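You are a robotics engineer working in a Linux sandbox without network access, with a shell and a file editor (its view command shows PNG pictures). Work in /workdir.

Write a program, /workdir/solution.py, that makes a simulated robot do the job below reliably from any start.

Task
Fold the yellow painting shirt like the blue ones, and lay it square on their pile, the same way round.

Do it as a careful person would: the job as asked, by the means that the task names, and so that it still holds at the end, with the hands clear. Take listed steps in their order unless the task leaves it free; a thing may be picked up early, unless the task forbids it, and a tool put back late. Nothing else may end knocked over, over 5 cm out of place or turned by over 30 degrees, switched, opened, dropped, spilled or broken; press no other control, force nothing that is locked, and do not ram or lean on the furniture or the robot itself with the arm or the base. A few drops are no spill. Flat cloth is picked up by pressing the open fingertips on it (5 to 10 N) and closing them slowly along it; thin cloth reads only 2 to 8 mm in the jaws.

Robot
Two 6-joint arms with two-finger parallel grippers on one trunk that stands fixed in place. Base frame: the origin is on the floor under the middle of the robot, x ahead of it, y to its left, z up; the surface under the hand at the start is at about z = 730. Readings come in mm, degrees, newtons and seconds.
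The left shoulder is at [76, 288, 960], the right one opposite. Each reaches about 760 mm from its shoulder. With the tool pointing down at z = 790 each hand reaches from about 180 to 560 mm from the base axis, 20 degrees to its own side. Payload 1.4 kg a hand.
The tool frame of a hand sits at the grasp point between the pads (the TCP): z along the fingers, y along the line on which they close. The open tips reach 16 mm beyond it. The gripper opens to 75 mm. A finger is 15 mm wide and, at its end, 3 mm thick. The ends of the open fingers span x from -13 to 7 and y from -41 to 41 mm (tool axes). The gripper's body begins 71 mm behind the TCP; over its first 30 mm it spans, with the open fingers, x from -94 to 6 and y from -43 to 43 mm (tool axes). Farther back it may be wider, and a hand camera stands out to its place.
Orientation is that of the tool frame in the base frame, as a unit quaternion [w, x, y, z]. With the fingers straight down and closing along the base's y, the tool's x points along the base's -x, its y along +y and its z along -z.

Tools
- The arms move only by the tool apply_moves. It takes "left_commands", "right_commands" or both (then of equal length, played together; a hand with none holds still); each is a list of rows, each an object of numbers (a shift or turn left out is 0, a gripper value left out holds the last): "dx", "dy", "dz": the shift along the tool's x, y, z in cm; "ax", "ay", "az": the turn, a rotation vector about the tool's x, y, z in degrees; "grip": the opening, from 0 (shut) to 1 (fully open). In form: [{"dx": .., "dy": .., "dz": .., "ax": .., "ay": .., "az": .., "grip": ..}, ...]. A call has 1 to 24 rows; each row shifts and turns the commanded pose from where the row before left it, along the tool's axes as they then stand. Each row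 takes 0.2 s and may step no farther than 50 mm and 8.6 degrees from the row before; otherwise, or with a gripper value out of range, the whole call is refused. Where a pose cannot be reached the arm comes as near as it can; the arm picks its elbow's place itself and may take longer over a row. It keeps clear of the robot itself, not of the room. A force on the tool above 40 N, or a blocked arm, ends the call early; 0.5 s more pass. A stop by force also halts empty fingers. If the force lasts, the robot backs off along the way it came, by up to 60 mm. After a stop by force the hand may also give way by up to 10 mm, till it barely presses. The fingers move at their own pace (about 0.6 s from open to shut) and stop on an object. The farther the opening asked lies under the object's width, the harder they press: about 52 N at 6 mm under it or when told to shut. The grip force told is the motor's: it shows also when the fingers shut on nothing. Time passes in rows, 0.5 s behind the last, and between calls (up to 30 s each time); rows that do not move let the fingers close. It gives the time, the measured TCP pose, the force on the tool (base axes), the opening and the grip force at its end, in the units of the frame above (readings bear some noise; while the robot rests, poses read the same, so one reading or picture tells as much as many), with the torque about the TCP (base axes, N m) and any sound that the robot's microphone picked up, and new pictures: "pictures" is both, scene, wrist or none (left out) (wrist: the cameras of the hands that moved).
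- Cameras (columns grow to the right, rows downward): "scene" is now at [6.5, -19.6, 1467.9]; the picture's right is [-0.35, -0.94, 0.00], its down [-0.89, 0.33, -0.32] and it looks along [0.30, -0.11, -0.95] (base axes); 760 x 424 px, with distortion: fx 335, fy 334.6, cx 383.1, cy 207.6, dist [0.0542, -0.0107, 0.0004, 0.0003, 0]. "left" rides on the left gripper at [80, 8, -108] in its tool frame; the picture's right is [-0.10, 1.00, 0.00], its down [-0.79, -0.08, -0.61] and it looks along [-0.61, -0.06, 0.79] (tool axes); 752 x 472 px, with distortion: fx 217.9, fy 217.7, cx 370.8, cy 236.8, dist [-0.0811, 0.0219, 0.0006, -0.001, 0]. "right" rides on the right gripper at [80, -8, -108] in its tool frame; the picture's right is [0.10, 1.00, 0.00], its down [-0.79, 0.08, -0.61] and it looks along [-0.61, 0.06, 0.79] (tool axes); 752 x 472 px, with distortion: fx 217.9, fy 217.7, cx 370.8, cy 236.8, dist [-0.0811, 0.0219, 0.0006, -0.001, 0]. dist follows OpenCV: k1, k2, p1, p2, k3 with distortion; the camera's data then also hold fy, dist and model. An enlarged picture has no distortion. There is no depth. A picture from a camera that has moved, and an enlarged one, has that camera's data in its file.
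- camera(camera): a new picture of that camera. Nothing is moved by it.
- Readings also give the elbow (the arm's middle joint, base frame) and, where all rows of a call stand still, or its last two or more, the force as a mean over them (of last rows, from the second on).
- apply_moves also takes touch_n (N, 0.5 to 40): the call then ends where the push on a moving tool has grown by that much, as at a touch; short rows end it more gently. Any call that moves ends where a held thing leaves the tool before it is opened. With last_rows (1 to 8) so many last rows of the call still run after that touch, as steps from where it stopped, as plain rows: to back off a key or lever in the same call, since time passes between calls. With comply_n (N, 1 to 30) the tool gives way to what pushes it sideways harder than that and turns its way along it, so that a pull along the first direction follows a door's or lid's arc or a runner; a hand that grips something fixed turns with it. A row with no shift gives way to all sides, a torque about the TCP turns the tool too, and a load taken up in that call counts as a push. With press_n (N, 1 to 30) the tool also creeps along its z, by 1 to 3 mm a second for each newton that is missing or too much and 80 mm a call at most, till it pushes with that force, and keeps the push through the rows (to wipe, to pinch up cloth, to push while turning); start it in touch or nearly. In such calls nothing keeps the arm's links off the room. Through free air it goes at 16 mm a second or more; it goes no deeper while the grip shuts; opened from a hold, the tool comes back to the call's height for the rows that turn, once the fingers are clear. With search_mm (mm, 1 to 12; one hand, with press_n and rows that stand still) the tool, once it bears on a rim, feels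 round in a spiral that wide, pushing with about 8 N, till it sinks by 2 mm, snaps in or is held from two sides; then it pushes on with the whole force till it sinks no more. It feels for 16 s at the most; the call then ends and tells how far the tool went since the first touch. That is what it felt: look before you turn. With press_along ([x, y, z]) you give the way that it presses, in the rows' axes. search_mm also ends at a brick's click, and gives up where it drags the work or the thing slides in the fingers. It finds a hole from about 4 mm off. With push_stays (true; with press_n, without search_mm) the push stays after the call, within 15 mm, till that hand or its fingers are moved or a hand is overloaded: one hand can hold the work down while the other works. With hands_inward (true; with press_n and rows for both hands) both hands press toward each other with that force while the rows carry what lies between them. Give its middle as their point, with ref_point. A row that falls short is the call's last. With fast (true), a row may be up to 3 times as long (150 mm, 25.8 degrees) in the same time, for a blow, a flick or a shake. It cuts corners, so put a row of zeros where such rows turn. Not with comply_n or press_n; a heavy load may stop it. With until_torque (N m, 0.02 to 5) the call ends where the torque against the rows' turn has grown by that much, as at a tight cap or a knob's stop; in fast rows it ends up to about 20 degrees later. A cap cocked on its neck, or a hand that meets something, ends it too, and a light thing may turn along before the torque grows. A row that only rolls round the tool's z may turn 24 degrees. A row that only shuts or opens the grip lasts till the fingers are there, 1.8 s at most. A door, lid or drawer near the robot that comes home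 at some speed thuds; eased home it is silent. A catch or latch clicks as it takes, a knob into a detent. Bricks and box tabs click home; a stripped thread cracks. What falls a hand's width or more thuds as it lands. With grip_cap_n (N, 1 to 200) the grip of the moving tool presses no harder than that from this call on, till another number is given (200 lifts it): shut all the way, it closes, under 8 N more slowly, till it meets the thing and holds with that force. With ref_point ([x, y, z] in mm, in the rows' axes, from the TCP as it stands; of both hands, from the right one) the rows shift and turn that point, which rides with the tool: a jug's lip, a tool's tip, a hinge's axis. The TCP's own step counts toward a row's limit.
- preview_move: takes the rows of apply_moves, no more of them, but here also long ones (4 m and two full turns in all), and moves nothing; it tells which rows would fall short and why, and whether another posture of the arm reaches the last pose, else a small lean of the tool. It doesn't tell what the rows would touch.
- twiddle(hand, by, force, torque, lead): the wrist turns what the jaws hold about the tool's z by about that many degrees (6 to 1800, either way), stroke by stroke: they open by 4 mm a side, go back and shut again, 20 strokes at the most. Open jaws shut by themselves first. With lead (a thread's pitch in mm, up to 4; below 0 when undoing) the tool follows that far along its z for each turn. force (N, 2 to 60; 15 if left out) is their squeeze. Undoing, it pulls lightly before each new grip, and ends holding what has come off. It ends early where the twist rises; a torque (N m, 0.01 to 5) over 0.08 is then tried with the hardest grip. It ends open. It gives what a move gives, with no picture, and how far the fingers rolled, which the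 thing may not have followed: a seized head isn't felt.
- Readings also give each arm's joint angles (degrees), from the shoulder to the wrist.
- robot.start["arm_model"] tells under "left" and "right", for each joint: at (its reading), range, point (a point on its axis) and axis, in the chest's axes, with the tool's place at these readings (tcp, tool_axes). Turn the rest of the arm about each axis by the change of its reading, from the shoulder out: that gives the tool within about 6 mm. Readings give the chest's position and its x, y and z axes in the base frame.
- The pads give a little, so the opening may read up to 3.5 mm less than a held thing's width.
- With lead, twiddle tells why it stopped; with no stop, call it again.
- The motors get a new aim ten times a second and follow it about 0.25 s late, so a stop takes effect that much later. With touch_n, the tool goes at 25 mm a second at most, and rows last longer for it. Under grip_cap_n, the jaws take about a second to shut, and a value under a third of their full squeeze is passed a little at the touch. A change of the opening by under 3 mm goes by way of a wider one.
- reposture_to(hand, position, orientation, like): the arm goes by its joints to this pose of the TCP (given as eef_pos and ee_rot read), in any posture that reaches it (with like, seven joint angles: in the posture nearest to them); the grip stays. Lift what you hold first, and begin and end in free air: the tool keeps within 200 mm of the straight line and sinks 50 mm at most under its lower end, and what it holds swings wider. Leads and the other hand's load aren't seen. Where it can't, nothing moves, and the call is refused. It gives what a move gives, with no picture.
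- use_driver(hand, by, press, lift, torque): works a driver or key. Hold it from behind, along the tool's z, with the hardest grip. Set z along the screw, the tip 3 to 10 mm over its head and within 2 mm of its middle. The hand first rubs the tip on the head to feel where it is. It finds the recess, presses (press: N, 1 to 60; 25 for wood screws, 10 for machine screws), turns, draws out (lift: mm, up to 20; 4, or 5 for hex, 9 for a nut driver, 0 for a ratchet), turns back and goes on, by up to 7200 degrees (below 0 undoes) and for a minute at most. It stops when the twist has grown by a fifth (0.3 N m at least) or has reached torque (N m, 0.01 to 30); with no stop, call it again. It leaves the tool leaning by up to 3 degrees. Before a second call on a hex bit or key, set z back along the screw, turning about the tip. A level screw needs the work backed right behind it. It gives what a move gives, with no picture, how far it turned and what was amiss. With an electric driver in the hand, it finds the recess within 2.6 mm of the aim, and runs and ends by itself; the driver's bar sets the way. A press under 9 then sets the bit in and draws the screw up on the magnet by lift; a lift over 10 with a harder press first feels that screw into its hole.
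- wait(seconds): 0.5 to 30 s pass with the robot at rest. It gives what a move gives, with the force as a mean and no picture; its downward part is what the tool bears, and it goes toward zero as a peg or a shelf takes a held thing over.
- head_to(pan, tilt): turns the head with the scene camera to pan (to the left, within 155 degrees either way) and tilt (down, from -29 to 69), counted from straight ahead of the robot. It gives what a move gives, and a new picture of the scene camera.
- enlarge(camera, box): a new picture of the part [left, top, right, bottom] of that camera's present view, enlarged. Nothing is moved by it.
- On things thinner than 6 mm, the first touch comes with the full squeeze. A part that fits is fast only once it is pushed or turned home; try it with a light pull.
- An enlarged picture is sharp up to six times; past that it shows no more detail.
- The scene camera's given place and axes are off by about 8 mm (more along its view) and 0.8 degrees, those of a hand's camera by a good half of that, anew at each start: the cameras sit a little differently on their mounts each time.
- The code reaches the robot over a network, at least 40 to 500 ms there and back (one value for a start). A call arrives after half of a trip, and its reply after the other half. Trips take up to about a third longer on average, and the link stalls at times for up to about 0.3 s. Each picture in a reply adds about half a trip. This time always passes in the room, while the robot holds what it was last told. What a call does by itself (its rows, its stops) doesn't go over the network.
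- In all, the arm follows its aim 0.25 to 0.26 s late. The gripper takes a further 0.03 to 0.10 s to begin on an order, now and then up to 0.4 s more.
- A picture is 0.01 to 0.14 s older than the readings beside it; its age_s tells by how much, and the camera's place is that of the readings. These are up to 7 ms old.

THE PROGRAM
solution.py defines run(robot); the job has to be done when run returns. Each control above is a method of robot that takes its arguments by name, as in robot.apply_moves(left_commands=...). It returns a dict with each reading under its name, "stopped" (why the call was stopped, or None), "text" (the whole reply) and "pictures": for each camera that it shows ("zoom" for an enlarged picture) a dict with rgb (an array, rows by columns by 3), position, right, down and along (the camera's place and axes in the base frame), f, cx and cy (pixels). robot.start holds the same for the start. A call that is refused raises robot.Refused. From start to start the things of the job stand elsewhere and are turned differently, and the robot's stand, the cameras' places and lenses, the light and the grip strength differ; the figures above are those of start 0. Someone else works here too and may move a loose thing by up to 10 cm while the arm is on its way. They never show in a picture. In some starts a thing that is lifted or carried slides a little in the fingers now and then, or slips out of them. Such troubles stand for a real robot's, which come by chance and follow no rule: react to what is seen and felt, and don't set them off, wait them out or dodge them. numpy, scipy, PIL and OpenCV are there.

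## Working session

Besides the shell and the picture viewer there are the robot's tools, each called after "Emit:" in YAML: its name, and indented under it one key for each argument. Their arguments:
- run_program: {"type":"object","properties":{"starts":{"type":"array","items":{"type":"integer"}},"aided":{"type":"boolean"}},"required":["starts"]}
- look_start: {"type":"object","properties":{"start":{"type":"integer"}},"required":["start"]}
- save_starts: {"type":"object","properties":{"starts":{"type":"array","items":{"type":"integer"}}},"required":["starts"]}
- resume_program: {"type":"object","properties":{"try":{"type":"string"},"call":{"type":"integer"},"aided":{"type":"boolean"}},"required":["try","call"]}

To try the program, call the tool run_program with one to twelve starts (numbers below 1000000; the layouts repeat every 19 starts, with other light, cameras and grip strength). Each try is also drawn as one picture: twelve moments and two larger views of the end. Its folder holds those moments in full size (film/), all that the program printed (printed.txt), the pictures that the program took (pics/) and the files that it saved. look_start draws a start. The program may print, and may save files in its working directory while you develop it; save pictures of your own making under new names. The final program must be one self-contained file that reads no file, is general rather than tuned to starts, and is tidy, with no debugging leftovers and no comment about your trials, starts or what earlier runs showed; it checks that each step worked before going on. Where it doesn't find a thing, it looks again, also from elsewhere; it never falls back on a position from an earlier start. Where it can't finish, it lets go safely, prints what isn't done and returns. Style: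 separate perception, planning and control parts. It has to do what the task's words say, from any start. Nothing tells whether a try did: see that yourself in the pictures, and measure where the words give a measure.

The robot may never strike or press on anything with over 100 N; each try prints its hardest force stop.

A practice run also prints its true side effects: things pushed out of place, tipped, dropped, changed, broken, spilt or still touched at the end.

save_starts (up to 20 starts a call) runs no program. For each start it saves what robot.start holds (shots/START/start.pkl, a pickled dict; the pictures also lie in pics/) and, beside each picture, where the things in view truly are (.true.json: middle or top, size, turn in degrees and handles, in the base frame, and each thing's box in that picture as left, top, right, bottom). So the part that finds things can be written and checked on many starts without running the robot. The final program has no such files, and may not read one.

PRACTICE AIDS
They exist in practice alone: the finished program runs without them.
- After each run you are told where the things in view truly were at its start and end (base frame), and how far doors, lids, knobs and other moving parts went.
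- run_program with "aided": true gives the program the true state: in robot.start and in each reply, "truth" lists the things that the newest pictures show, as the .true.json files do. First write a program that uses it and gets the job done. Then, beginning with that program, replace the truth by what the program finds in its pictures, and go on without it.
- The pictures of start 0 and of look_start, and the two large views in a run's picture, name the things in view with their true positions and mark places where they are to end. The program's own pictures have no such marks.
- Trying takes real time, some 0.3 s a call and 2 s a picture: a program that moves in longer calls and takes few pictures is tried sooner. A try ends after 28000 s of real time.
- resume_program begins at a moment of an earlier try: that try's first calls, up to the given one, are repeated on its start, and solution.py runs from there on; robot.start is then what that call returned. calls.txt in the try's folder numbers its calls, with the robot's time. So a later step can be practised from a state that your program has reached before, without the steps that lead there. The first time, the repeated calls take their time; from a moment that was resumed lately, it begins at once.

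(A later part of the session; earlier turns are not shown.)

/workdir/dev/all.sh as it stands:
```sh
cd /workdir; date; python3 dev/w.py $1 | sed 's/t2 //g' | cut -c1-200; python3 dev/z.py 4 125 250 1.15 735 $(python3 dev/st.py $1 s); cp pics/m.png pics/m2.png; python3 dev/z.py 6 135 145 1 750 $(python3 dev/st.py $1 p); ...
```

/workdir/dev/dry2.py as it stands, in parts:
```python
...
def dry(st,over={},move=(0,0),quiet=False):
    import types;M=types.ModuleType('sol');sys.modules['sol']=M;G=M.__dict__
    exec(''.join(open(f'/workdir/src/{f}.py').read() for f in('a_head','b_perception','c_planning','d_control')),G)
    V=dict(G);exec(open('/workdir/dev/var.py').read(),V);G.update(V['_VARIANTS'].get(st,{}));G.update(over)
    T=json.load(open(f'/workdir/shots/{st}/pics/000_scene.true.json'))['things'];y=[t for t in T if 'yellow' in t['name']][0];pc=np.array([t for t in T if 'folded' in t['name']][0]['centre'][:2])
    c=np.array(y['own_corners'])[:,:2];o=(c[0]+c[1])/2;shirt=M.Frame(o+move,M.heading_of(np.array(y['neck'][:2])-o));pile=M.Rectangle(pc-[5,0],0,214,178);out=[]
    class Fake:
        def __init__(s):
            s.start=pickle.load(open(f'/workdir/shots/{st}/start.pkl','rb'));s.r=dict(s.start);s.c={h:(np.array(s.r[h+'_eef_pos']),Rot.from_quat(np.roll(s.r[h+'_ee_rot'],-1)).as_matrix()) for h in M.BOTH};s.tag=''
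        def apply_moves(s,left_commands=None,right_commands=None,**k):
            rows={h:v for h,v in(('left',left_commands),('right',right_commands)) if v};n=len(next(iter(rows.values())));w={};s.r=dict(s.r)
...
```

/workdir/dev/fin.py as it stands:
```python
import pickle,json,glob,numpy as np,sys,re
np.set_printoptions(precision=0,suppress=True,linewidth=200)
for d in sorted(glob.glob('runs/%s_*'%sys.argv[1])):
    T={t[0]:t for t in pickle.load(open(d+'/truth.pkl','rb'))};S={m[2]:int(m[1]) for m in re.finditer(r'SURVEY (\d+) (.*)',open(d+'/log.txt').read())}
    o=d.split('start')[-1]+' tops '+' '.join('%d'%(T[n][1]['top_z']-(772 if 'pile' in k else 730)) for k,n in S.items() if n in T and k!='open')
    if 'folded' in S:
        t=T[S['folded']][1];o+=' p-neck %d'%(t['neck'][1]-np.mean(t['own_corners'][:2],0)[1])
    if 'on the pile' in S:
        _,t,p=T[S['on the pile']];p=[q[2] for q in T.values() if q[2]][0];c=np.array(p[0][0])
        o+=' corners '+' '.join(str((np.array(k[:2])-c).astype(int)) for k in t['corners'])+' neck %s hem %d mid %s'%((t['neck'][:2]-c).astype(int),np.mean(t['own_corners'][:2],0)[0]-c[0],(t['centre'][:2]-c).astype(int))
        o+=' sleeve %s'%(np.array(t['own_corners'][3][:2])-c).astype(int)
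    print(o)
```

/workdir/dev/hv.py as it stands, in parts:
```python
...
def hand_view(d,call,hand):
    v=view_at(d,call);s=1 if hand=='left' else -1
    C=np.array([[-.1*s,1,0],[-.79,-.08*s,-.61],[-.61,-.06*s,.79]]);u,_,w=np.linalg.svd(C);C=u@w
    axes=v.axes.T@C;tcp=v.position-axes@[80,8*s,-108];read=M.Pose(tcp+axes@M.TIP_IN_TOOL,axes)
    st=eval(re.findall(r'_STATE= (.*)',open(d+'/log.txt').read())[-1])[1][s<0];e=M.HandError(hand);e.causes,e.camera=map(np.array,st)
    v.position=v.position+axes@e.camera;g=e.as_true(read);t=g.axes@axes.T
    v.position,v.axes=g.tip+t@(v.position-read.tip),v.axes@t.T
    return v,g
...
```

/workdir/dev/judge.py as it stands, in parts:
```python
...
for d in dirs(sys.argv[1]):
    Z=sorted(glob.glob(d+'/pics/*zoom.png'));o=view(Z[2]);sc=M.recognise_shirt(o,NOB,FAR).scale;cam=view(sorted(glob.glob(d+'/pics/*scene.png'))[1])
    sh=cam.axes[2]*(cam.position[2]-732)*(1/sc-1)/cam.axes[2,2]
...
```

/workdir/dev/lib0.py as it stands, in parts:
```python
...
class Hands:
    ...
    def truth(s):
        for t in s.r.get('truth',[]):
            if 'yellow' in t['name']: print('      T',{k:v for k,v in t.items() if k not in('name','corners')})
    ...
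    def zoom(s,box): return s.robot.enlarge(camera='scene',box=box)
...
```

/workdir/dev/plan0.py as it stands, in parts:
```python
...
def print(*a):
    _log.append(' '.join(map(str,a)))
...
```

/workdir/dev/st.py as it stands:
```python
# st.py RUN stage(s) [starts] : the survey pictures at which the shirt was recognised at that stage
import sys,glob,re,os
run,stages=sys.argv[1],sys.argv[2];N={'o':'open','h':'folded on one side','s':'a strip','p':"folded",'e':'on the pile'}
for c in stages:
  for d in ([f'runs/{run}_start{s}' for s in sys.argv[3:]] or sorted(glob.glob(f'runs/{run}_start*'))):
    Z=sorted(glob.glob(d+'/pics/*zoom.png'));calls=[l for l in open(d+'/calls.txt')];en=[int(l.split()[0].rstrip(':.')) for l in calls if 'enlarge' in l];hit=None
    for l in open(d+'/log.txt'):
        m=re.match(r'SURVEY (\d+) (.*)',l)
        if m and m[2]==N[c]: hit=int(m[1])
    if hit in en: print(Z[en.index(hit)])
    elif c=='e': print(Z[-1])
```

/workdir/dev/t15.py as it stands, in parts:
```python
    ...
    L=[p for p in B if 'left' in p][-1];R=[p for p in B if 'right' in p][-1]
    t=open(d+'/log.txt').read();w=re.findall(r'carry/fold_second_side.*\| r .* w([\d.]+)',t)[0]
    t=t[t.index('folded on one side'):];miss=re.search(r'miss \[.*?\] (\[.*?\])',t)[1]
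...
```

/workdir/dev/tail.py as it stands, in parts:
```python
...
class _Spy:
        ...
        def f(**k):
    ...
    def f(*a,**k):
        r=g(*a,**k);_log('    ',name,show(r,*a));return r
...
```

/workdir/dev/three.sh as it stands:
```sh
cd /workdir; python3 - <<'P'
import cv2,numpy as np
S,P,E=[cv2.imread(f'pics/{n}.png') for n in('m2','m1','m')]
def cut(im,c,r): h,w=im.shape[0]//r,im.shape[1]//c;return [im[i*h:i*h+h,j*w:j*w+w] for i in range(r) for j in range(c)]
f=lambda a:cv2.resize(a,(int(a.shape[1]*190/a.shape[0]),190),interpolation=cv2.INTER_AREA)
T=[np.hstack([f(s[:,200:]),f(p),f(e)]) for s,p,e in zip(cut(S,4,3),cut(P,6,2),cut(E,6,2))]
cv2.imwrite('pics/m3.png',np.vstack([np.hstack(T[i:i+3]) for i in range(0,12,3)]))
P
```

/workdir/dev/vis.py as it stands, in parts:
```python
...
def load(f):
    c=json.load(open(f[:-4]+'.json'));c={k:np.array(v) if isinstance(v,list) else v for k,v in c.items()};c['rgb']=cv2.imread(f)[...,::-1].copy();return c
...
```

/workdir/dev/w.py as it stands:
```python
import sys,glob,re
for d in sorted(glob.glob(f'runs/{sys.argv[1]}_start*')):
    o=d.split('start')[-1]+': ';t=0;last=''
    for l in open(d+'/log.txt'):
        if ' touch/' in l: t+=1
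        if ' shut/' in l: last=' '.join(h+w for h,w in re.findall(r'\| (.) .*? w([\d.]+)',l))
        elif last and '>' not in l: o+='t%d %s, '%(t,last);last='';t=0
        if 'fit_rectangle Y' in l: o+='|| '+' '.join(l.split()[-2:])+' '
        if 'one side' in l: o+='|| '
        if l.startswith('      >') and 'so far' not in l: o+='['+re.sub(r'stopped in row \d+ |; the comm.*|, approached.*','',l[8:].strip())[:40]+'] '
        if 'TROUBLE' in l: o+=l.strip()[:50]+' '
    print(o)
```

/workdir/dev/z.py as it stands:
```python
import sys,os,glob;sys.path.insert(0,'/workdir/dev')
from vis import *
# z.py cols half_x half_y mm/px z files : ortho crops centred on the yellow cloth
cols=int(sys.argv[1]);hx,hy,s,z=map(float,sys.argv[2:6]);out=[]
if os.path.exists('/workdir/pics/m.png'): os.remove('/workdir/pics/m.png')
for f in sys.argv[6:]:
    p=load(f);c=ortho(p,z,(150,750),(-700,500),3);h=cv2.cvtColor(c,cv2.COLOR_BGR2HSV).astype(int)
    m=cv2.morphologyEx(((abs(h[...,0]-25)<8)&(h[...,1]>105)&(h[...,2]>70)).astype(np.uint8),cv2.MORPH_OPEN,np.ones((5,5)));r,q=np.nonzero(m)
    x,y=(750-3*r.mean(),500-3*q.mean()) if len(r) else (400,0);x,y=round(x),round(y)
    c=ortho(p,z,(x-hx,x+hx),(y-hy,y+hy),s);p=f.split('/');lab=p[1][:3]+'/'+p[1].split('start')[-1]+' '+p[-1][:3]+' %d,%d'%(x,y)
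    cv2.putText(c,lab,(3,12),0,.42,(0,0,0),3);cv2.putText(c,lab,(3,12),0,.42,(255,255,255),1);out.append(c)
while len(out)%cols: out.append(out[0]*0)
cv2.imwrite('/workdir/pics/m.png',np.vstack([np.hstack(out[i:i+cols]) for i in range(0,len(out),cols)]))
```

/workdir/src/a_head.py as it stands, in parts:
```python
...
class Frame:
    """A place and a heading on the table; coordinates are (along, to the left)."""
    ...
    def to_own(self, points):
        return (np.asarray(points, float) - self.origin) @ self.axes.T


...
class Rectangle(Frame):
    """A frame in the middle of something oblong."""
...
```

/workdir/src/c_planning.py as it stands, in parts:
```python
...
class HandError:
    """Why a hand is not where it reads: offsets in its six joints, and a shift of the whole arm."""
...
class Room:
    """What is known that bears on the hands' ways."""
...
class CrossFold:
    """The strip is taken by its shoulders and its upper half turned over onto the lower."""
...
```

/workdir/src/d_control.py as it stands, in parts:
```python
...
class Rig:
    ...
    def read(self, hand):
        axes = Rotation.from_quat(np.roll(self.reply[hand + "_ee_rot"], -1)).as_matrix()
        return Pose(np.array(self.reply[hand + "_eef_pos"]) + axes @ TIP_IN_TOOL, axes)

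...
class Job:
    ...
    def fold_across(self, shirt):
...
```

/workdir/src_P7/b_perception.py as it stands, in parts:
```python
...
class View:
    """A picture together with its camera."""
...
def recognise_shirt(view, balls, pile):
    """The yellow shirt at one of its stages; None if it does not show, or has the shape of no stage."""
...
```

Emit:
run_program:
  starts: [496,497,499,501,502,503,504,505,506,508,511,512]
  aided: true

```text
start 496: the program ran to its end; ended at 181 s after 95 calls; force stops 0; side effects: none; picture: runs/039_start496/film.png
truly, at the start (base frame, mm): yellow painting shirt middle [470.0, -23.0, 732.0], its own corners (two of the hem, then the upper outer ends) [[263.0, 173.0, 732.0], [218.0, -156.0, 732.0], [549.0, -289.0, 733.0], [618.0, 211.0, 733.0]], the middle of its top edge [671.0, -51.0, 732.0], 100% lying open; folded painting shirt middle [358.0, -483.0, 761.0], turned -89.0 degrees; folded painting shirt middle [356.0, -480.0, 740.0], turned -91.0 degrees
truly, at the end (base frame, mm): yellow painting shirt middle [348.0, -483.0, 786.0], its own corners (two of the hem, then the upper outer ends) [[434.0, -453.0, 781.0], [437.0, -495.0, 784.0], [390.0, -429.0, 797.0], [317.0, -447.0, 789.0]], the middle of its top edge [458.0, -483.0, 773.0], 27% lying open; folded painting shirt middle [357.0, -483.0, 761.0], turned -89.0 degrees; folded painting shirt middle [356.0, -480.0, 740.0], turned -91.0 degrees
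truly, parts that move: door lever turns from 0 (shut) to 40 (open) degrees: -0 at the start, -0 to -0 on the way, -0 at the end
Done: the shirt lies folded on the pile.

start 497: the program ran to its end; ended at 185 s after 101 calls; force stops 0; side effects: none; picture: runs/039_start497/film.png
truly, at the start (base frame, mm): yellow painting shirt middle [490.0, 10.0, 732.0], its own corners (two of the hem, then the upper outer ends) [[261.0, 180.0, 732.0], [256.0, -153.0, 732.0], [601.0, -244.0, 733.0], [608.0, 260.0, 733.0]], the middle of its top edge [693.0, 7.0, 732.0], 100% lying open; folded painting shirt middle [358.0, -483.0, 761.0], turned -89.0 degrees; folded painting shirt middle [356.0, -480.0, 740.0], turned -91.0 degrees
truly, at the end (base frame, mm): yellow painting shirt middle [346.0, -479.0, 783.0], its own corners (two of the hem, then the upper outer ends) [[388.0, -431.0, 782.0], [408.0, -475.0, 778.0], [401.0, -428.0, 791.0], [401.0, -517.0, 781.0]], the middle of its top edge [477.0, -489.0, 768.0], 31% lying open; door lever middle [39.0, 501.0, 1021.0], turned to -0.0 degrees (shut 0.0, open 40.0); folded painting shirt middle [357.0, -484.0, 761.0], turned -89.0 degrees; folded painting shirt middle [356.0, -480.0, 740.0], turned -91.0 degrees
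truly, parts that move: door lever turns from 0 (shut) to 40 (open) degrees: -0 at the start, -0 to -0 on the way, -0 at the end
Done: the shirt lies folded on the pile.

start 499: the program ran to its end; ended at 223 s after 101 calls; force stops 0; side effects: none; picture: runs/039_start499/film.png
truly, at the start (base frame, mm): yellow painting shirt middle [488.0, 107.0, 732.0], its own corners (two of the hem, then the upper outer ends) [[242.0, 251.0, 732.0], [274.0, -80.0, 732.0], [626.0, -133.0, 733.0], [578.0, 369.0, 733.0]], the middle of its top edge [690.0, 127.0, 732.0], 100% lying open; folded painting shirt middle [408.0, -383.0, 761.0], turned -89.0 degrees; folded painting shirt middle [406.0, -380.0, 740.0], turned -91.0 degrees
truly, at the end (base frame, mm): yellow painting shirt middle [378.0, -384.0, 785.0], its own corners (two of the hem, then the upper outer ends) [[449.0, -343.0, 782.0], [451.0, -376.0, 778.0], [431.0, -337.0, 799.0], [365.0, -335.0, 797.0]], the middle of its top edge [503.0, -368.0, 773.0], 28% lying open; folded painting shirt middle [408.0, -383.0, 761.0], turned -89.0 degrees; folded painting shirt middle [406.0, -380.0, 740.0], turned -91.0 degrees
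truly, parts that move: door lever turns from 0 (shut) to 40 (open) degrees: -0 at the start, -0 to -0 on the way, -0 at the end
Done: the shirt lies folded on the pile.

start 501: the program ran to its end; ended at 175 s after 96 calls; force stops 0; side effects: none; picture: runs/039_start501/film.png
truly, at the start (base frame, mm): yellow painting shirt middle [420.0, 84.0, 732.0], its own corners (two of the hem, then the upper outer ends) [[179.0, 237.0, 732.0], [199.0, -96.0, 732.0], [549.0, -161.0, 733.0], [520.0, 343.0, 733.0]], the middle of its top edge [623.0, 96.0, 732.0], 100% lying open; folded painting shirt middle [358.0, -383.0, 761.0], turned -89.0 degrees; folded painting shirt middle [356.0, -380.0, 740.0], turned -91.0 degrees
truly, at the end (base frame, mm): yellow painting shirt middle [342.0, -385.0, 785.0], its own corners (two of the hem, then the upper outer ends) [[420.0, -361.0, 781.0], [419.0, -389.0, 781.0], [393.0, -346.0, 799.0], [301.0, -342.0, 786.0]], the middle of its top edge [458.0, -373.0, 774.0], 27% lying open; folded painting shirt middle [358.0, -383.0, 761.0], turned -89.0 degrees; folded painting shirt middle [356.0, -380.0, 740.0], turned -91.0 degrees
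truly, parts that move: door lever turns from 0 (shut) to 40 (open) degrees: -0 at the start, -0 to -0 on the way, -0 at the end
Done: the shirt lies folded on the pile.

start 502: the program ran to its end; ended at 178 s after 89 calls; force stops 0; side effects: none; picture: runs/039_start502/film.png
truly, at the start (base frame, mm): yellow painting shirt middle [461.0, 57.0, 732.0], its own corners (two of the hem, then the upper outer ends) [[225.0, 217.0, 732.0], [235.0, -116.0, 732.0], [583.0, -192.0, 733.0], [568.0, 313.0, 733.0]], the middle of its top edge [664.0, 63.0, 732.0], 100% lying open; folded painting shirt middle [358.0, -383.0, 761.0], turned -89.0 degrees; folded painting shirt middle [356.0, -380.0, 740.0], turned -91.0 degrees
truly, at the end (base frame, mm): yellow painting shirt middle [342.0, -382.0, 784.0], its own corners (two of the hem, then the upper outer ends) [[427.0, -363.0, 781.0], [431.0, -409.0, 787.0], [385.0, -337.0, 797.0], [330.0, -332.0, 781.0]], the middle of its top edge [450.0, -388.0, 773.0], 26% lying open; folded painting shirt middle [358.0, -383.0, 761.0], turned -89.0 degrees; folded painting shirt middle [356.0, -380.0, 740.0], turned -91.0 degrees
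truly, parts that move: door lever turns from 0 (shut) to 40 (open) degrees: -0 at the start, -0 to -0 on the way, -0 at the end
Done: the shirt lies folded on the pile.

start 503: the program ran to its end; ended at 199 s after 101 calls; force stops 0; side effects: none; picture: runs/039_start503/film.png
truly, at the start (base frame, mm): yellow painting shirt middle [418.0, 93.0, 732.0], its own corners (two of the hem, then the upper outer ends) [[198.0, 274.0, 732.0], [177.0, -58.0, 732.0], [517.0, -166.0, 733.0], [548.0, 338.0, 733.0]], the middle of its top edge [621.0, 81.0, 732.0], 100% lying open; folded painting shirt middle [308.0, -383.0, 761.0], turned -89.0 degrees; folded painting shirt middle [306.0, -380.0, 740.0], turned -91.0 degrees
truly, at the end (base frame, mm): yellow painting shirt middle [295.0, -377.0, 784.0], its own corners (two of the hem, then the upper outer ends) [[373.0, -332.0, 780.0], [366.0, -404.0, 780.0], [337.0, -331.0, 793.0], [337.0, -330.0, 782.0]], the middle of its top edge [409.0, -367.0, 773.0], 27% lying open; folded painting shirt middle [308.0, -383.0, 761.0], turned -89.0 degrees; folded painting shirt middle [306.0, -380.0, 740.0], turned -91.0 degrees
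truly, parts that move: door lever turns from 0 (shut) to 40 (open) degrees: -0 at the start, -0 to -0 on the way, -0 at the end
Done: the shirt lies folded on the pile.

start 504: the program ran to its end; ended at 172 s after 95 calls; force stops 0; side effects: none; picture: runs/039_start504/film.png
truly, at the start (base frame, mm): yellow painting shirt middle [447.0, 97.0, 732.0], its own corners (two of the hem, then the upper outer ends) [[247.0, 300.0, 732.0], [191.0, -29.0, 732.0], [518.0, -171.0, 733.0], [602.0, 327.0, 733.0]], the middle of its top edge [647.0, 63.0, 732.0], 100% lying open; folded painting shirt middle [358.0, -333.0, 761.0], turned -89.0 degrees; folded painting shirt middle [356.0, -330.0, 740.0], turned -91.0 degrees
truly, at the end (base frame, mm): yellow painting shirt middle [340.0, -331.0, 783.0], its own corners (two of the hem, then the upper outer ends) [[407.0, -301.0, 780.0], [396.0, -364.0, 782.0], [395.0, -280.0, 787.0], [373.0, -353.0, 783.0]], the middle of its top edge [465.0, -321.0, 773.0], 30% lying open; folded painting shirt middle [358.0, -334.0, 761.0], turned -89.0 degrees; folded painting shirt middle [356.0, -330.0, 740.0], turned -91.0 degrees
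truly, parts that move: door lever turns from 0 (shut) to 40 (open) degrees: -0 at the start, -0 to -0 on the way, -0 at the end
Done: the shirt lies folded on the pile.

start 505: the program ran to its end; ended at 172 s after 94 calls; force stops 0; side effects: none; picture: runs/039_start505/film.png
truly, at the start (base frame, mm): yellow painting shirt middle [443.0, 35.0, 732.0], its own corners (two of the hem, then the upper outer ends) [[226.0, 220.0, 732.0], [199.0, -112.0, 732.0], [537.0, -225.0, 733.0], [578.0, 278.0, 733.0]], the middle of its top edge [645.0, 19.0, 732.0], 100% lying open; folded painting shirt middle [358.0, -383.0, 761.0], turned -89.0 degrees; folded painting shirt middle [356.0, -380.0, 740.0], turned -91.0 degrees
truly, at the end (base frame, mm): yellow painting shirt middle [342.0, -382.0, 783.0], its own corners (two of the hem, then the upper outer ends) [[414.0, -330.0, 781.0], [422.0, -386.0, 786.0], [388.0, -332.0, 794.0], [368.0, -383.0, 777.0]], the middle of its top edge [457.0, -377.0, 773.0], 28% lying open; folded painting shirt middle [358.0, -383.0, 761.0], turned -89.0 degrees; folded painting shirt middle [356.0, -380.0, 740.0], turned -91.0 degrees
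truly, parts that move: door lever turns from 0 (shut) to 40 (open) degrees: -0 at the start, -0 to -0 on the way, -0 at the end
Done: the shirt lies folded on the pile.

start 506: the program ran to its end; ended at 168 s after 89 calls; force stops 0; side effects: none; picture: runs/039_start506/film.png
truly, at the start (base frame, mm): yellow painting shirt middle [443.0, -54.0, 732.0], its own corners (two of the hem, then the upper outer ends) [[187.0, 71.0, 732.0], [243.0, -257.0, 732.0], [599.0, -283.0, 733.0], [513.0, 214.0, 733.0]], the middle of its top edge [643.0, -20.0, 732.0], 100% lying open; folded painting shirt middle [358.0, -483.0, 761.0], turned -89.0 degrees; folded painting shirt middle [356.0, -480.0, 740.0], turned -91.0 degrees
truly, at the end (base frame, mm): yellow painting shirt middle [347.0, -480.0, 784.0], its own corners (two of the hem, then the upper outer ends) [[426.0, -463.0, 781.0], [427.0, -504.0, 785.0], [402.0, -433.0, 795.0], [325.0, -449.0, 781.0]], the middle of its top edge [463.0, -496.0, 773.0], 28% lying open; door lever middle [39.0, 501.0, 1021.0], turned to -0.0 degrees (shut 0.0, open 40.0); folded painting shirt middle [357.0, -483.0, 761.0], turned -89.0 degrees; folded painting shirt middle [356.0, -480.0, 740.0], turned -91.0 degrees
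truly, parts that move: door lever turns from 0 (shut) to 40 (open) degrees: -0 at the start, -0 to -0 on the way, -0 at the end
Done: the shirt lies folded on the pile.

start 508: the program ran to its end; ended at 182 s after 101 calls; force stops 0; side effects: none; picture: runs/039_start508/film.png
truly, at the start (base frame, mm): yellow painting shirt middle [470.0, 62.0, 732.0], its own corners (two of the hem, then the upper outer ends) [[217.0, 193.0, 732.0], [265.0, -136.0, 732.0], [620.0, -171.0, 733.0], [547.0, 328.0, 733.0]], the middle of its top edge [671.0, 91.0, 732.0], 100% lying open; folded painting shirt middle [358.0, -383.0, 761.0], turned -89.0 degrees; folded painting shirt middle [356.0, -380.0, 740.0], turned -91.0 degrees
truly, at the end (base frame, mm): yellow painting shirt middle [344.0, -381.0, 785.0], its own corners (two of the hem, then the upper outer ends) [[425.0, -345.0, 781.0], [428.0, -381.0, 781.0], [379.0, -324.0, 789.0], [362.0, -366.0, 785.0]], the middle of its top edge [453.0, -374.0, 773.0], 25% lying open; folded painting shirt middle [357.0, -384.0, 761.0], turned -89.0 degrees; folded painting shirt middle [356.0, -380.0, 740.0], turned -91.0 degrees
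truly, parts that move: door lever turns from 0 (shut) to 40 (open) degrees: -0 at the start, -0 to -0 on the way, -0 at the end
Done: the shirt lies folded on the pile.

start 511: the program ran to its end; ended at 176 s after 89 calls; force stops 0; side effects: none; picture: runs/039_start511/film.png
truly, at the start (base frame, mm): yellow painting shirt middle [460.0, 155.0, 732.0], its own corners (two of the hem, then the upper outer ends) [[240.0, 336.0, 732.0], [219.0, 4.0, 732.0], [559.0, -104.0, 733.0], [591.0, 400.0, 733.0]], the middle of its top edge [663.0, 143.0, 732.0], 100% lying open; folded painting shirt middle [358.0, -333.0, 761.0], turned -89.0 degrees; folded painting shirt middle [356.0, -330.0, 740.0], turned -91.0 degrees
truly, at the end (base frame, mm): yellow painting shirt middle [346.0, -339.0, 783.0], its own corners (two of the hem, then the upper outer ends) [[421.0, -327.0, 780.0], [434.0, -345.0, 782.0], [387.0, -284.0, 785.0], [391.0, -377.0, 780.0]], the middle of its top edge [459.0, -341.0, 773.0], 27% lying open; folded painting shirt middle [358.0, -333.0, 761.0], turned -89.0 degrees; folded painting shirt middle [356.0, -330.0, 740.0], turned -91.0 degrees
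truly, parts that move: door lever turns from 0 (shut) to 40 (open) degrees: -0 at the start, -0 to -0 on the way, -0 at the end
Done: the shirt lies folded on the pile.

start 512: the program ran to its end; ended at 169 s after 89 calls; force stops 0; side effects: none; picture: runs/039_start512/film.png
truly, at the start (base frame, mm): yellow painting shirt middle [480.0, 33.0, 732.0], its own corners (two of the hem, then the upper outer ends) [[263.0, 219.0, 732.0], [235.0, -113.0, 732.0], [573.0, -228.0, 733.0], [616.0, 275.0, 733.0]], the middle of its top edge [682.0, 16.0, 732.0], 100% lying open; folded painting shirt middle [358.0, -433.0, 761.0], turned -89.0 degrees; folded painting shirt middle [356.0, -430.0, 740.0], turned -91.0 degrees
truly, at the end (base frame, mm): yellow painting shirt middle [342.0, -424.0, 784.0], its own corners (two of the hem, then the upper outer ends) [[407.0, -377.0, 782.0], [408.0, -444.0, 779.0], [402.0, -383.0, 794.0], [334.0, -401.0, 782.0]], the middle of its top edge [468.0, -422.0, 773.0], 29% lying open; folded painting shirt middle [357.0, -434.0, 761.0], turned -89.0 degrees; folded painting shirt middle [356.0, -430.0, 740.0], turned -91.0 degrees
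truly, parts that move: door lever turns from 0 (shut) to 40 (open) degrees: -0 at the start, -0 to -0 on the way, -0 at the end
Done: the shirt lies folded on the pile.
```

```bash
cd /workdir && sh dev/all.sh 039; python3 dev/fin.py 039 | sed 's/corners.*neck/neck/'; sh dev/three.sh
```

```text
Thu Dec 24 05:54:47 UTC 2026
496: l2.9 r3.3, || || l3.5 r2.6, r2.9, || h-99.4 424x166 l2.9 r4.4, || h91.3 210x183 l7.0 r7.0, || h2.1 202x192 
497: l4.0 r3.3, || || l3.1 r4.0, || h-98.8 424x173 l2.2 r4.0, l2.5, l5.8, || h90.2 240x186 l7.3 r6.5, || h1.9 223x185 
499: l3.2 r3.5, || || l3.5 r3.0, r3.5, || h-100.3 422x169 l1.6 r2.8, l2.8, || h88.0 224x186 l7.6 r5.5, || h7.6 214x183 
501: l4.3 r1.9, r3.7, || || l4.2 r3.5, || h-92.2 424x166 l3.0 r4.5, || h97.5 208x177 l6.7 r5.8, || h3.8 206x182 
502: l4.0 r3.2, || || l3.4 r4.0, || h-98.5 424x175 l3.0 r4.2, || h85.0 215x182 l6.8 r5.2, || h-1.0 204x185 
503: l4.4 r3.4, || || l3.9 r3.6, || h-99.8 424x175 l2.1 r3.1, l2.3, l3.1, || h80.5 213x180 l6.8 r6.8, || h4.9 208x187 
504: l4.1 r3.7, || || l3.1 r3.7, || h-106.6 426x168 l3.1 r2.0, r4.1, || h84.1 231x184 l7.5 r6.1, || h1.7 221x186 
505: l4.0 r4.0, || || l4.0 r3.6, || h-100.2 427x175 l1.7 r2.6, l4.3, || h80.0 222x185 l7.3 r7.3, || h5.0 209x189 
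506: l3.4 r3.4, || || l4.2 r4.0, || h-98.9 423x173 l3.4 r3.6, || h86.2 222x178 l7.1 r8.2, || h-0.6 210x188 
508: l3.3 r3.3, || || l4.0 r2.6, r4.0, || h-99.3 422x166 l1.7 r4.0, l4.6, || h84.9 213x177 l5.0 r7.3, || h5.4 204x183 
511: l4.0 r3.3, || || l3.3 r4.0, || h-99.0 429x171 l4.3 r4.0, || h85.4 217x181 l7.9 r7.6, || h0.0 209x185 
512: l4.0 r2.9, || || l3.2 r3.6, || h-101.7 420x173 l3.2 r4.3, || h88.1 233x186 l8.3 r6.1, || h3.4 218x192 
496 tops 21 38 42 41 p-neck 28 neck [100   0] hem 77 mid [-10   0] sleeve [-41  36]
497 tops 21 28 36 33 p-neck 87 neck [119  -6] hem 40 mid [-12   4] sleeve [ 43 -34]
499 tops 23 41 46 48 p-neck 54 neck [95 15] hem 42 mid [-30  -1] sleeve [-43  48]
501 tops 32 35 56 45 p-neck 32 neck [100  10] hem 61 mid [-16  -2] sleeve [-57  41]
502 tops 23 31 38 36 p-neck 32 neck [92 -5] hem 71 mid [-16   1] sleeve [-28  51]
503 tops 23 28 36 33 p-neck 34 neck [101  16] hem 61 mid [-13   6] sleeve [29 53]
504 tops 20 32 44 39 p-neck 66 neck [107  12] hem 43 mid [-18   2] sleeve [ 15 -20]
505 tops 19 33 33 30 p-neck 41 neck [99  6] hem 60 mid [-16   1] sleeve [10  0]
506 tops 23 44 39 32 p-neck 42 neck [105 -13] hem 68 mid [-11   3] sleeve [-33  34]
508 tops 22 37 43 37 p-neck 27 neck [95  9] hem 68 mid [-14   2] sleeve [ 4 17]
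511 tops 23 32 37 33 p-neck 37 neck [101  -8] hem 69 mid [-12  -6] sleeve [ 33 -44]
512 tops 24 40 41 39 p-neck 67 neck [110  11] hem 49 mid [-16   9] sleeve [-24  32]
```

View /workdir/pics/m3.png

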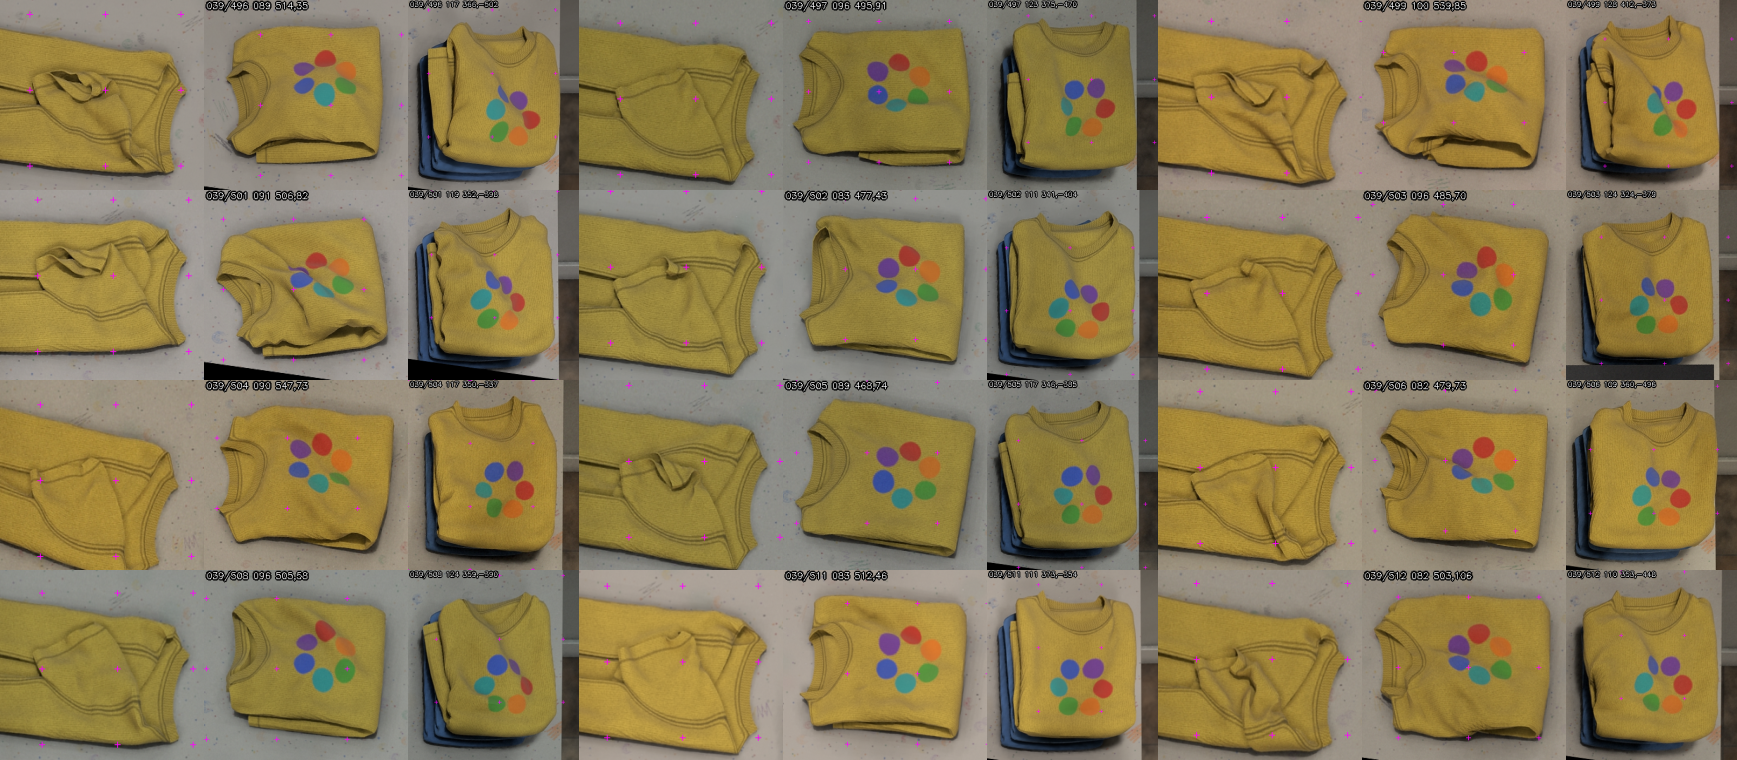

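```bash
cd /workdir && cat > dev/t17.py <<'E'
import sys,types,glob,re,json,pickle,cv2,numpy as np
np.set_printoptions(precision=0,suppress=True,linewidth=250)
M=types.ModuleType('sol');sys.modules['sol']=M
exec(''.join(open(f'/workdir/src/{f}.py').read() for f in('a_head','b_perception','c_planning','d_control')),M.__dict__)
def view(f): j=json.load(open(f[:-4]+'.json'));j['rgb']=cv2.imread(f)[...,::-1];return M.View(j)
I=lambda a:' '.join('%4d'%x for x in np.ravel(a))
R=[]
for d in sorted(sum([glob.glob(f'runs/{r}_*') for r in sys.argv[1:]],[])):
    t=open(d+'/log.txt').read();S=eval(re.search(r'_STATE= (.*)\nSURVEY \d+ a strip',t)[1]);N={m[2]:int(m[1]) for m in re.finditer(r'SURVEY (\d+) (.*)',t)}
    T={q[0]:q[1] for q in pickle.load(open(d+'/truth.pkl','rb'))}
    v=view(sorted(glob.glob(d+'/pics/*zoom.png'))[8]);v.position+=S[0]
    E={h:M.HandError(h) for h in M.BOTH}
    for h,c in zip(M.BOTH,S[1]): E[h].causes=np.array(c[0])
    room=M.Room(E,M.Rectangle(np.array([350,-450.]),0,215,180));s=M.recognise_shirt(v,np.array([[0,0,0,1.]]),room.pile);L=[]
    for a in (-99,27):
        M.ARMS_APART=np.array([36,a]);c=M.CrossFold(s.frame,s.shape,room);L.append(np.r_[c.grips['left'].lean,c.grips['left'].yaw-s.frame.heading,c.grips['right'].lean])
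    st,pk=T[N['a strip']],T[N['folded']];u=t[t.index('a strip\n'):];w=re.search(r'carry/fold_across.*?w([\d.]+)',u)[1];miss=np.array(re.search(r'miss \[(.*?)\]',u)[1].split(),float)
    lh=np.array(re.search(r'locate_hand \[(.*?)\]',u)[1].split(),float)
    e=T[N['on the pile']];sl=np.array(e['own_corners'][3][:2])-e['centre'][:2]
    tip=M.Frame(np.array(st['neck'][:2]),s.frame.heading).to_own(st['own_corners'][3][:2])
    R.append((sl[1]-sl[0],'%s sl%s | w%s tip%s W%d| x%s | lean%s d%s | miss%s seen%s'%(d[5:8]+'/'+d[-3:],I(sl),w,I(tip),s.frame.width,I(c.grips['left'].tip[0]),I(L[1][:3]),I(abs(L[1]-L[0]).max()),I(miss),I(lh[:2]))))
for _,l in sorted(R): print(l)
E
python3 dev/t17.py 028 038 039
```

```text
039/497 sl  55  -38 | w5.8 tip -93   39 W173| x 419 | lean  37  -14   77 d   0 | miss   6   -6   10 seen  -9    5
028/160 sl  46  -40 | w4.0 tip -89   39 W176| x 415 | lean  34   -8   85 d   5 | miss   3   -3   10 seen  -7    3
039/511 sl  45  -38 | w4.3 tip -88   42 W170| x 410 | lean  37  -14   77 d   0 | miss   5   -4    8 seen  -6    0
028/153 sl  39  -36 | w3.2 tip-100   53 W174| x 422 | lean  38   -8   85 d   8 | miss   4   -4   10 seen   0    5
028/156 sl  40  -21 | w2.2 tip -95   39 W176| x 417 | lean  38   -9   85 d   0 | miss   3   -4   10 seen  -9    5
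028/158 sl  39  -21 | w2.8 tip -97   44 W176| x 416 | lean  37  -14   77 d   0 | miss   3   -3    6 seen  -6    3
039/504 sl  33  -22 | w2.7 tip -98   44 W168| x 400 | lean  37  -14   85 d   0 | miss   4   -5   12 seen  -9    6
028/155 sl  29  -18 | w3.8 tip-101   28 W173| x 415 | lean  39   -8   85 d   0 | miss   3   -4   10 seen -11   -1
038/502 sl  20  -23 | w4.0 tip -84   44 W170| x 401 | lean  39   -8   85 d   3 | miss   4   -4   10 seen -10    2
028/159 sl   6  -35 | w3.0 tip-101   56 W170| x 423 | lean  37  -14   77 d   0 | miss   5   -4   10 seen  -8    2
028/154 sl  48    9 | w4.0 tip -97   41 W168| x 407 | lean  38  -10   85 d   0 | miss   3   -2    9 seen -10    2
028/169 sl  29   -9 | w2.8 tip -95   14 W175| x 406 | lean  37  -14   77 d   0 | miss   3   -3    9 seen -11    2
028/152 sl  13  -20 | w3.4 tip -93   42 W175| x 411 | lean  38   -9   85 d   0 | miss   4   -4    6 seen  -7    0
038/496 sl  12  -21 | w3.7 tip -92   41 W169| x 407 | lean  37  -14   77 d   0 | miss   3   -2    8 seen  -7    4
038/506 sl  24   -5 | w3.8 tip-107   37 W169| x 409 | lean  37  -14   77 d   8 | miss   3   -2    8 seen  -8    0
039/505 sl  26   -1 | w4.0 tip -94   -5 W175| x 404 | lean  38  -10   85 d   0 | miss   2   -4   10 seen -12    0
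038/505 sl   8   -6 | w4.6 tip -95    7 W174| x 402 | lean  38  -10   85 d   0 | miss   3   -6   10 seen -11   -1
039/508 sl  18   15 | w4.3 tip-106   63 W166| x 409 | lean  37  -15   77 d   0 | miss   4   -5    9 seen -11    6
039/503 sl  42   47 | w3.1 tip-107   35 W174| x 409 | lean  38  -10   85 d   0 | miss   3   -5   11 seen -10    6
038/511 sl  -5    7 | w2.6 tip -89   55 W172| x 400 | lean  37  -14   77 d   0 | miss   4   -2    9 seen  -7    2
038/497 sl -15    1 | w3.6 tip -97   38 W171| x 417 | lean  37  -14   77 d   0 | miss   4   -5    8 seen  -9    1
038/499 sl  -4   14 | w3.5 tip-109   80 W163| x 401 | lean  36  -15   77 d   0 | miss   5   -7   10 seen -14    6
028/161 sl  10   39 | w2.5 tip-100   26 W169| x 419 | lean  36  -15   77 d   3 | miss   5   -5   12 seen  -9    6
039/512 sl  -8   23 | w3.2 tip-125   -2 W172| x 411 | lean  36  -16   77 d   8 | miss   4   -3    8 seen  -9    2
038/501 sl -35    6 | w3.7 tip-104   54 W166| x 423 | lean  39   -8   85 d   0 | miss   4   -5   10 seen -10    4
038/503 sl -27   14 | w4.7 tip -90   30 W169| x 406 | lean  37  -14   77 d   3 | miss   5   -5   11 seen -10    3
028/157 sl  -7   36 | w3.7 tip -96   19 W169| x 414 | lean  37  -14   77 d   0 | miss   5   -2    7 seen -10    2
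039/506 sl -22   31 | w3.4 tip -91   37 W173| x 417 | lean  37  -14   77 d   3 | miss   2   -4    7 seen  -8    0
028/162 sl -20   42 | w3.6 tip -89   28 W179| x 409 | lean  36  -15   77 d   8 | miss   2   -3   10 seen  -7    1
039/499 sl -13   49 | w2.5 tip -92   14 W168| x 395 | lean  36  -15   77 d   0 | miss   6   -5   11 seen -10    4
039/502 sl -12   50 | w2.8 tip-104   17 W174| x 415 | lean  38   -9   85 d   8 | miss   5   -3   11 seen  -9    3
039/496 sl -31   36 | w2.9 tip-102   27 W166| x 408 | lean  36  -15   77 d   0 | miss   2   -5    8 seen  -9    3
038/508 sl -48   21 | w4.3 tip -93   44 W162| x 409 | lean  38  -11   85 d   0 | miss   4   -2   10 seen -12    7
038/504 sl -29   48 | w3.1 tip -91   -7 W170| x 404 | lean  38  -10   85 d   3 | miss   4   -6   11 seen -11    4
038/512 sl -27   56 | w2.9 tip-107   12 W158| x 400 | lean  36  -15   77 d   0 | miss   4   -2    9 seen  -9    0
039/501 sl -41   43 | w1.9 tip -94   33 W165| x 456 | lean  36  -15   69 d   0 | miss   5   -6   12 seen -10    5
```

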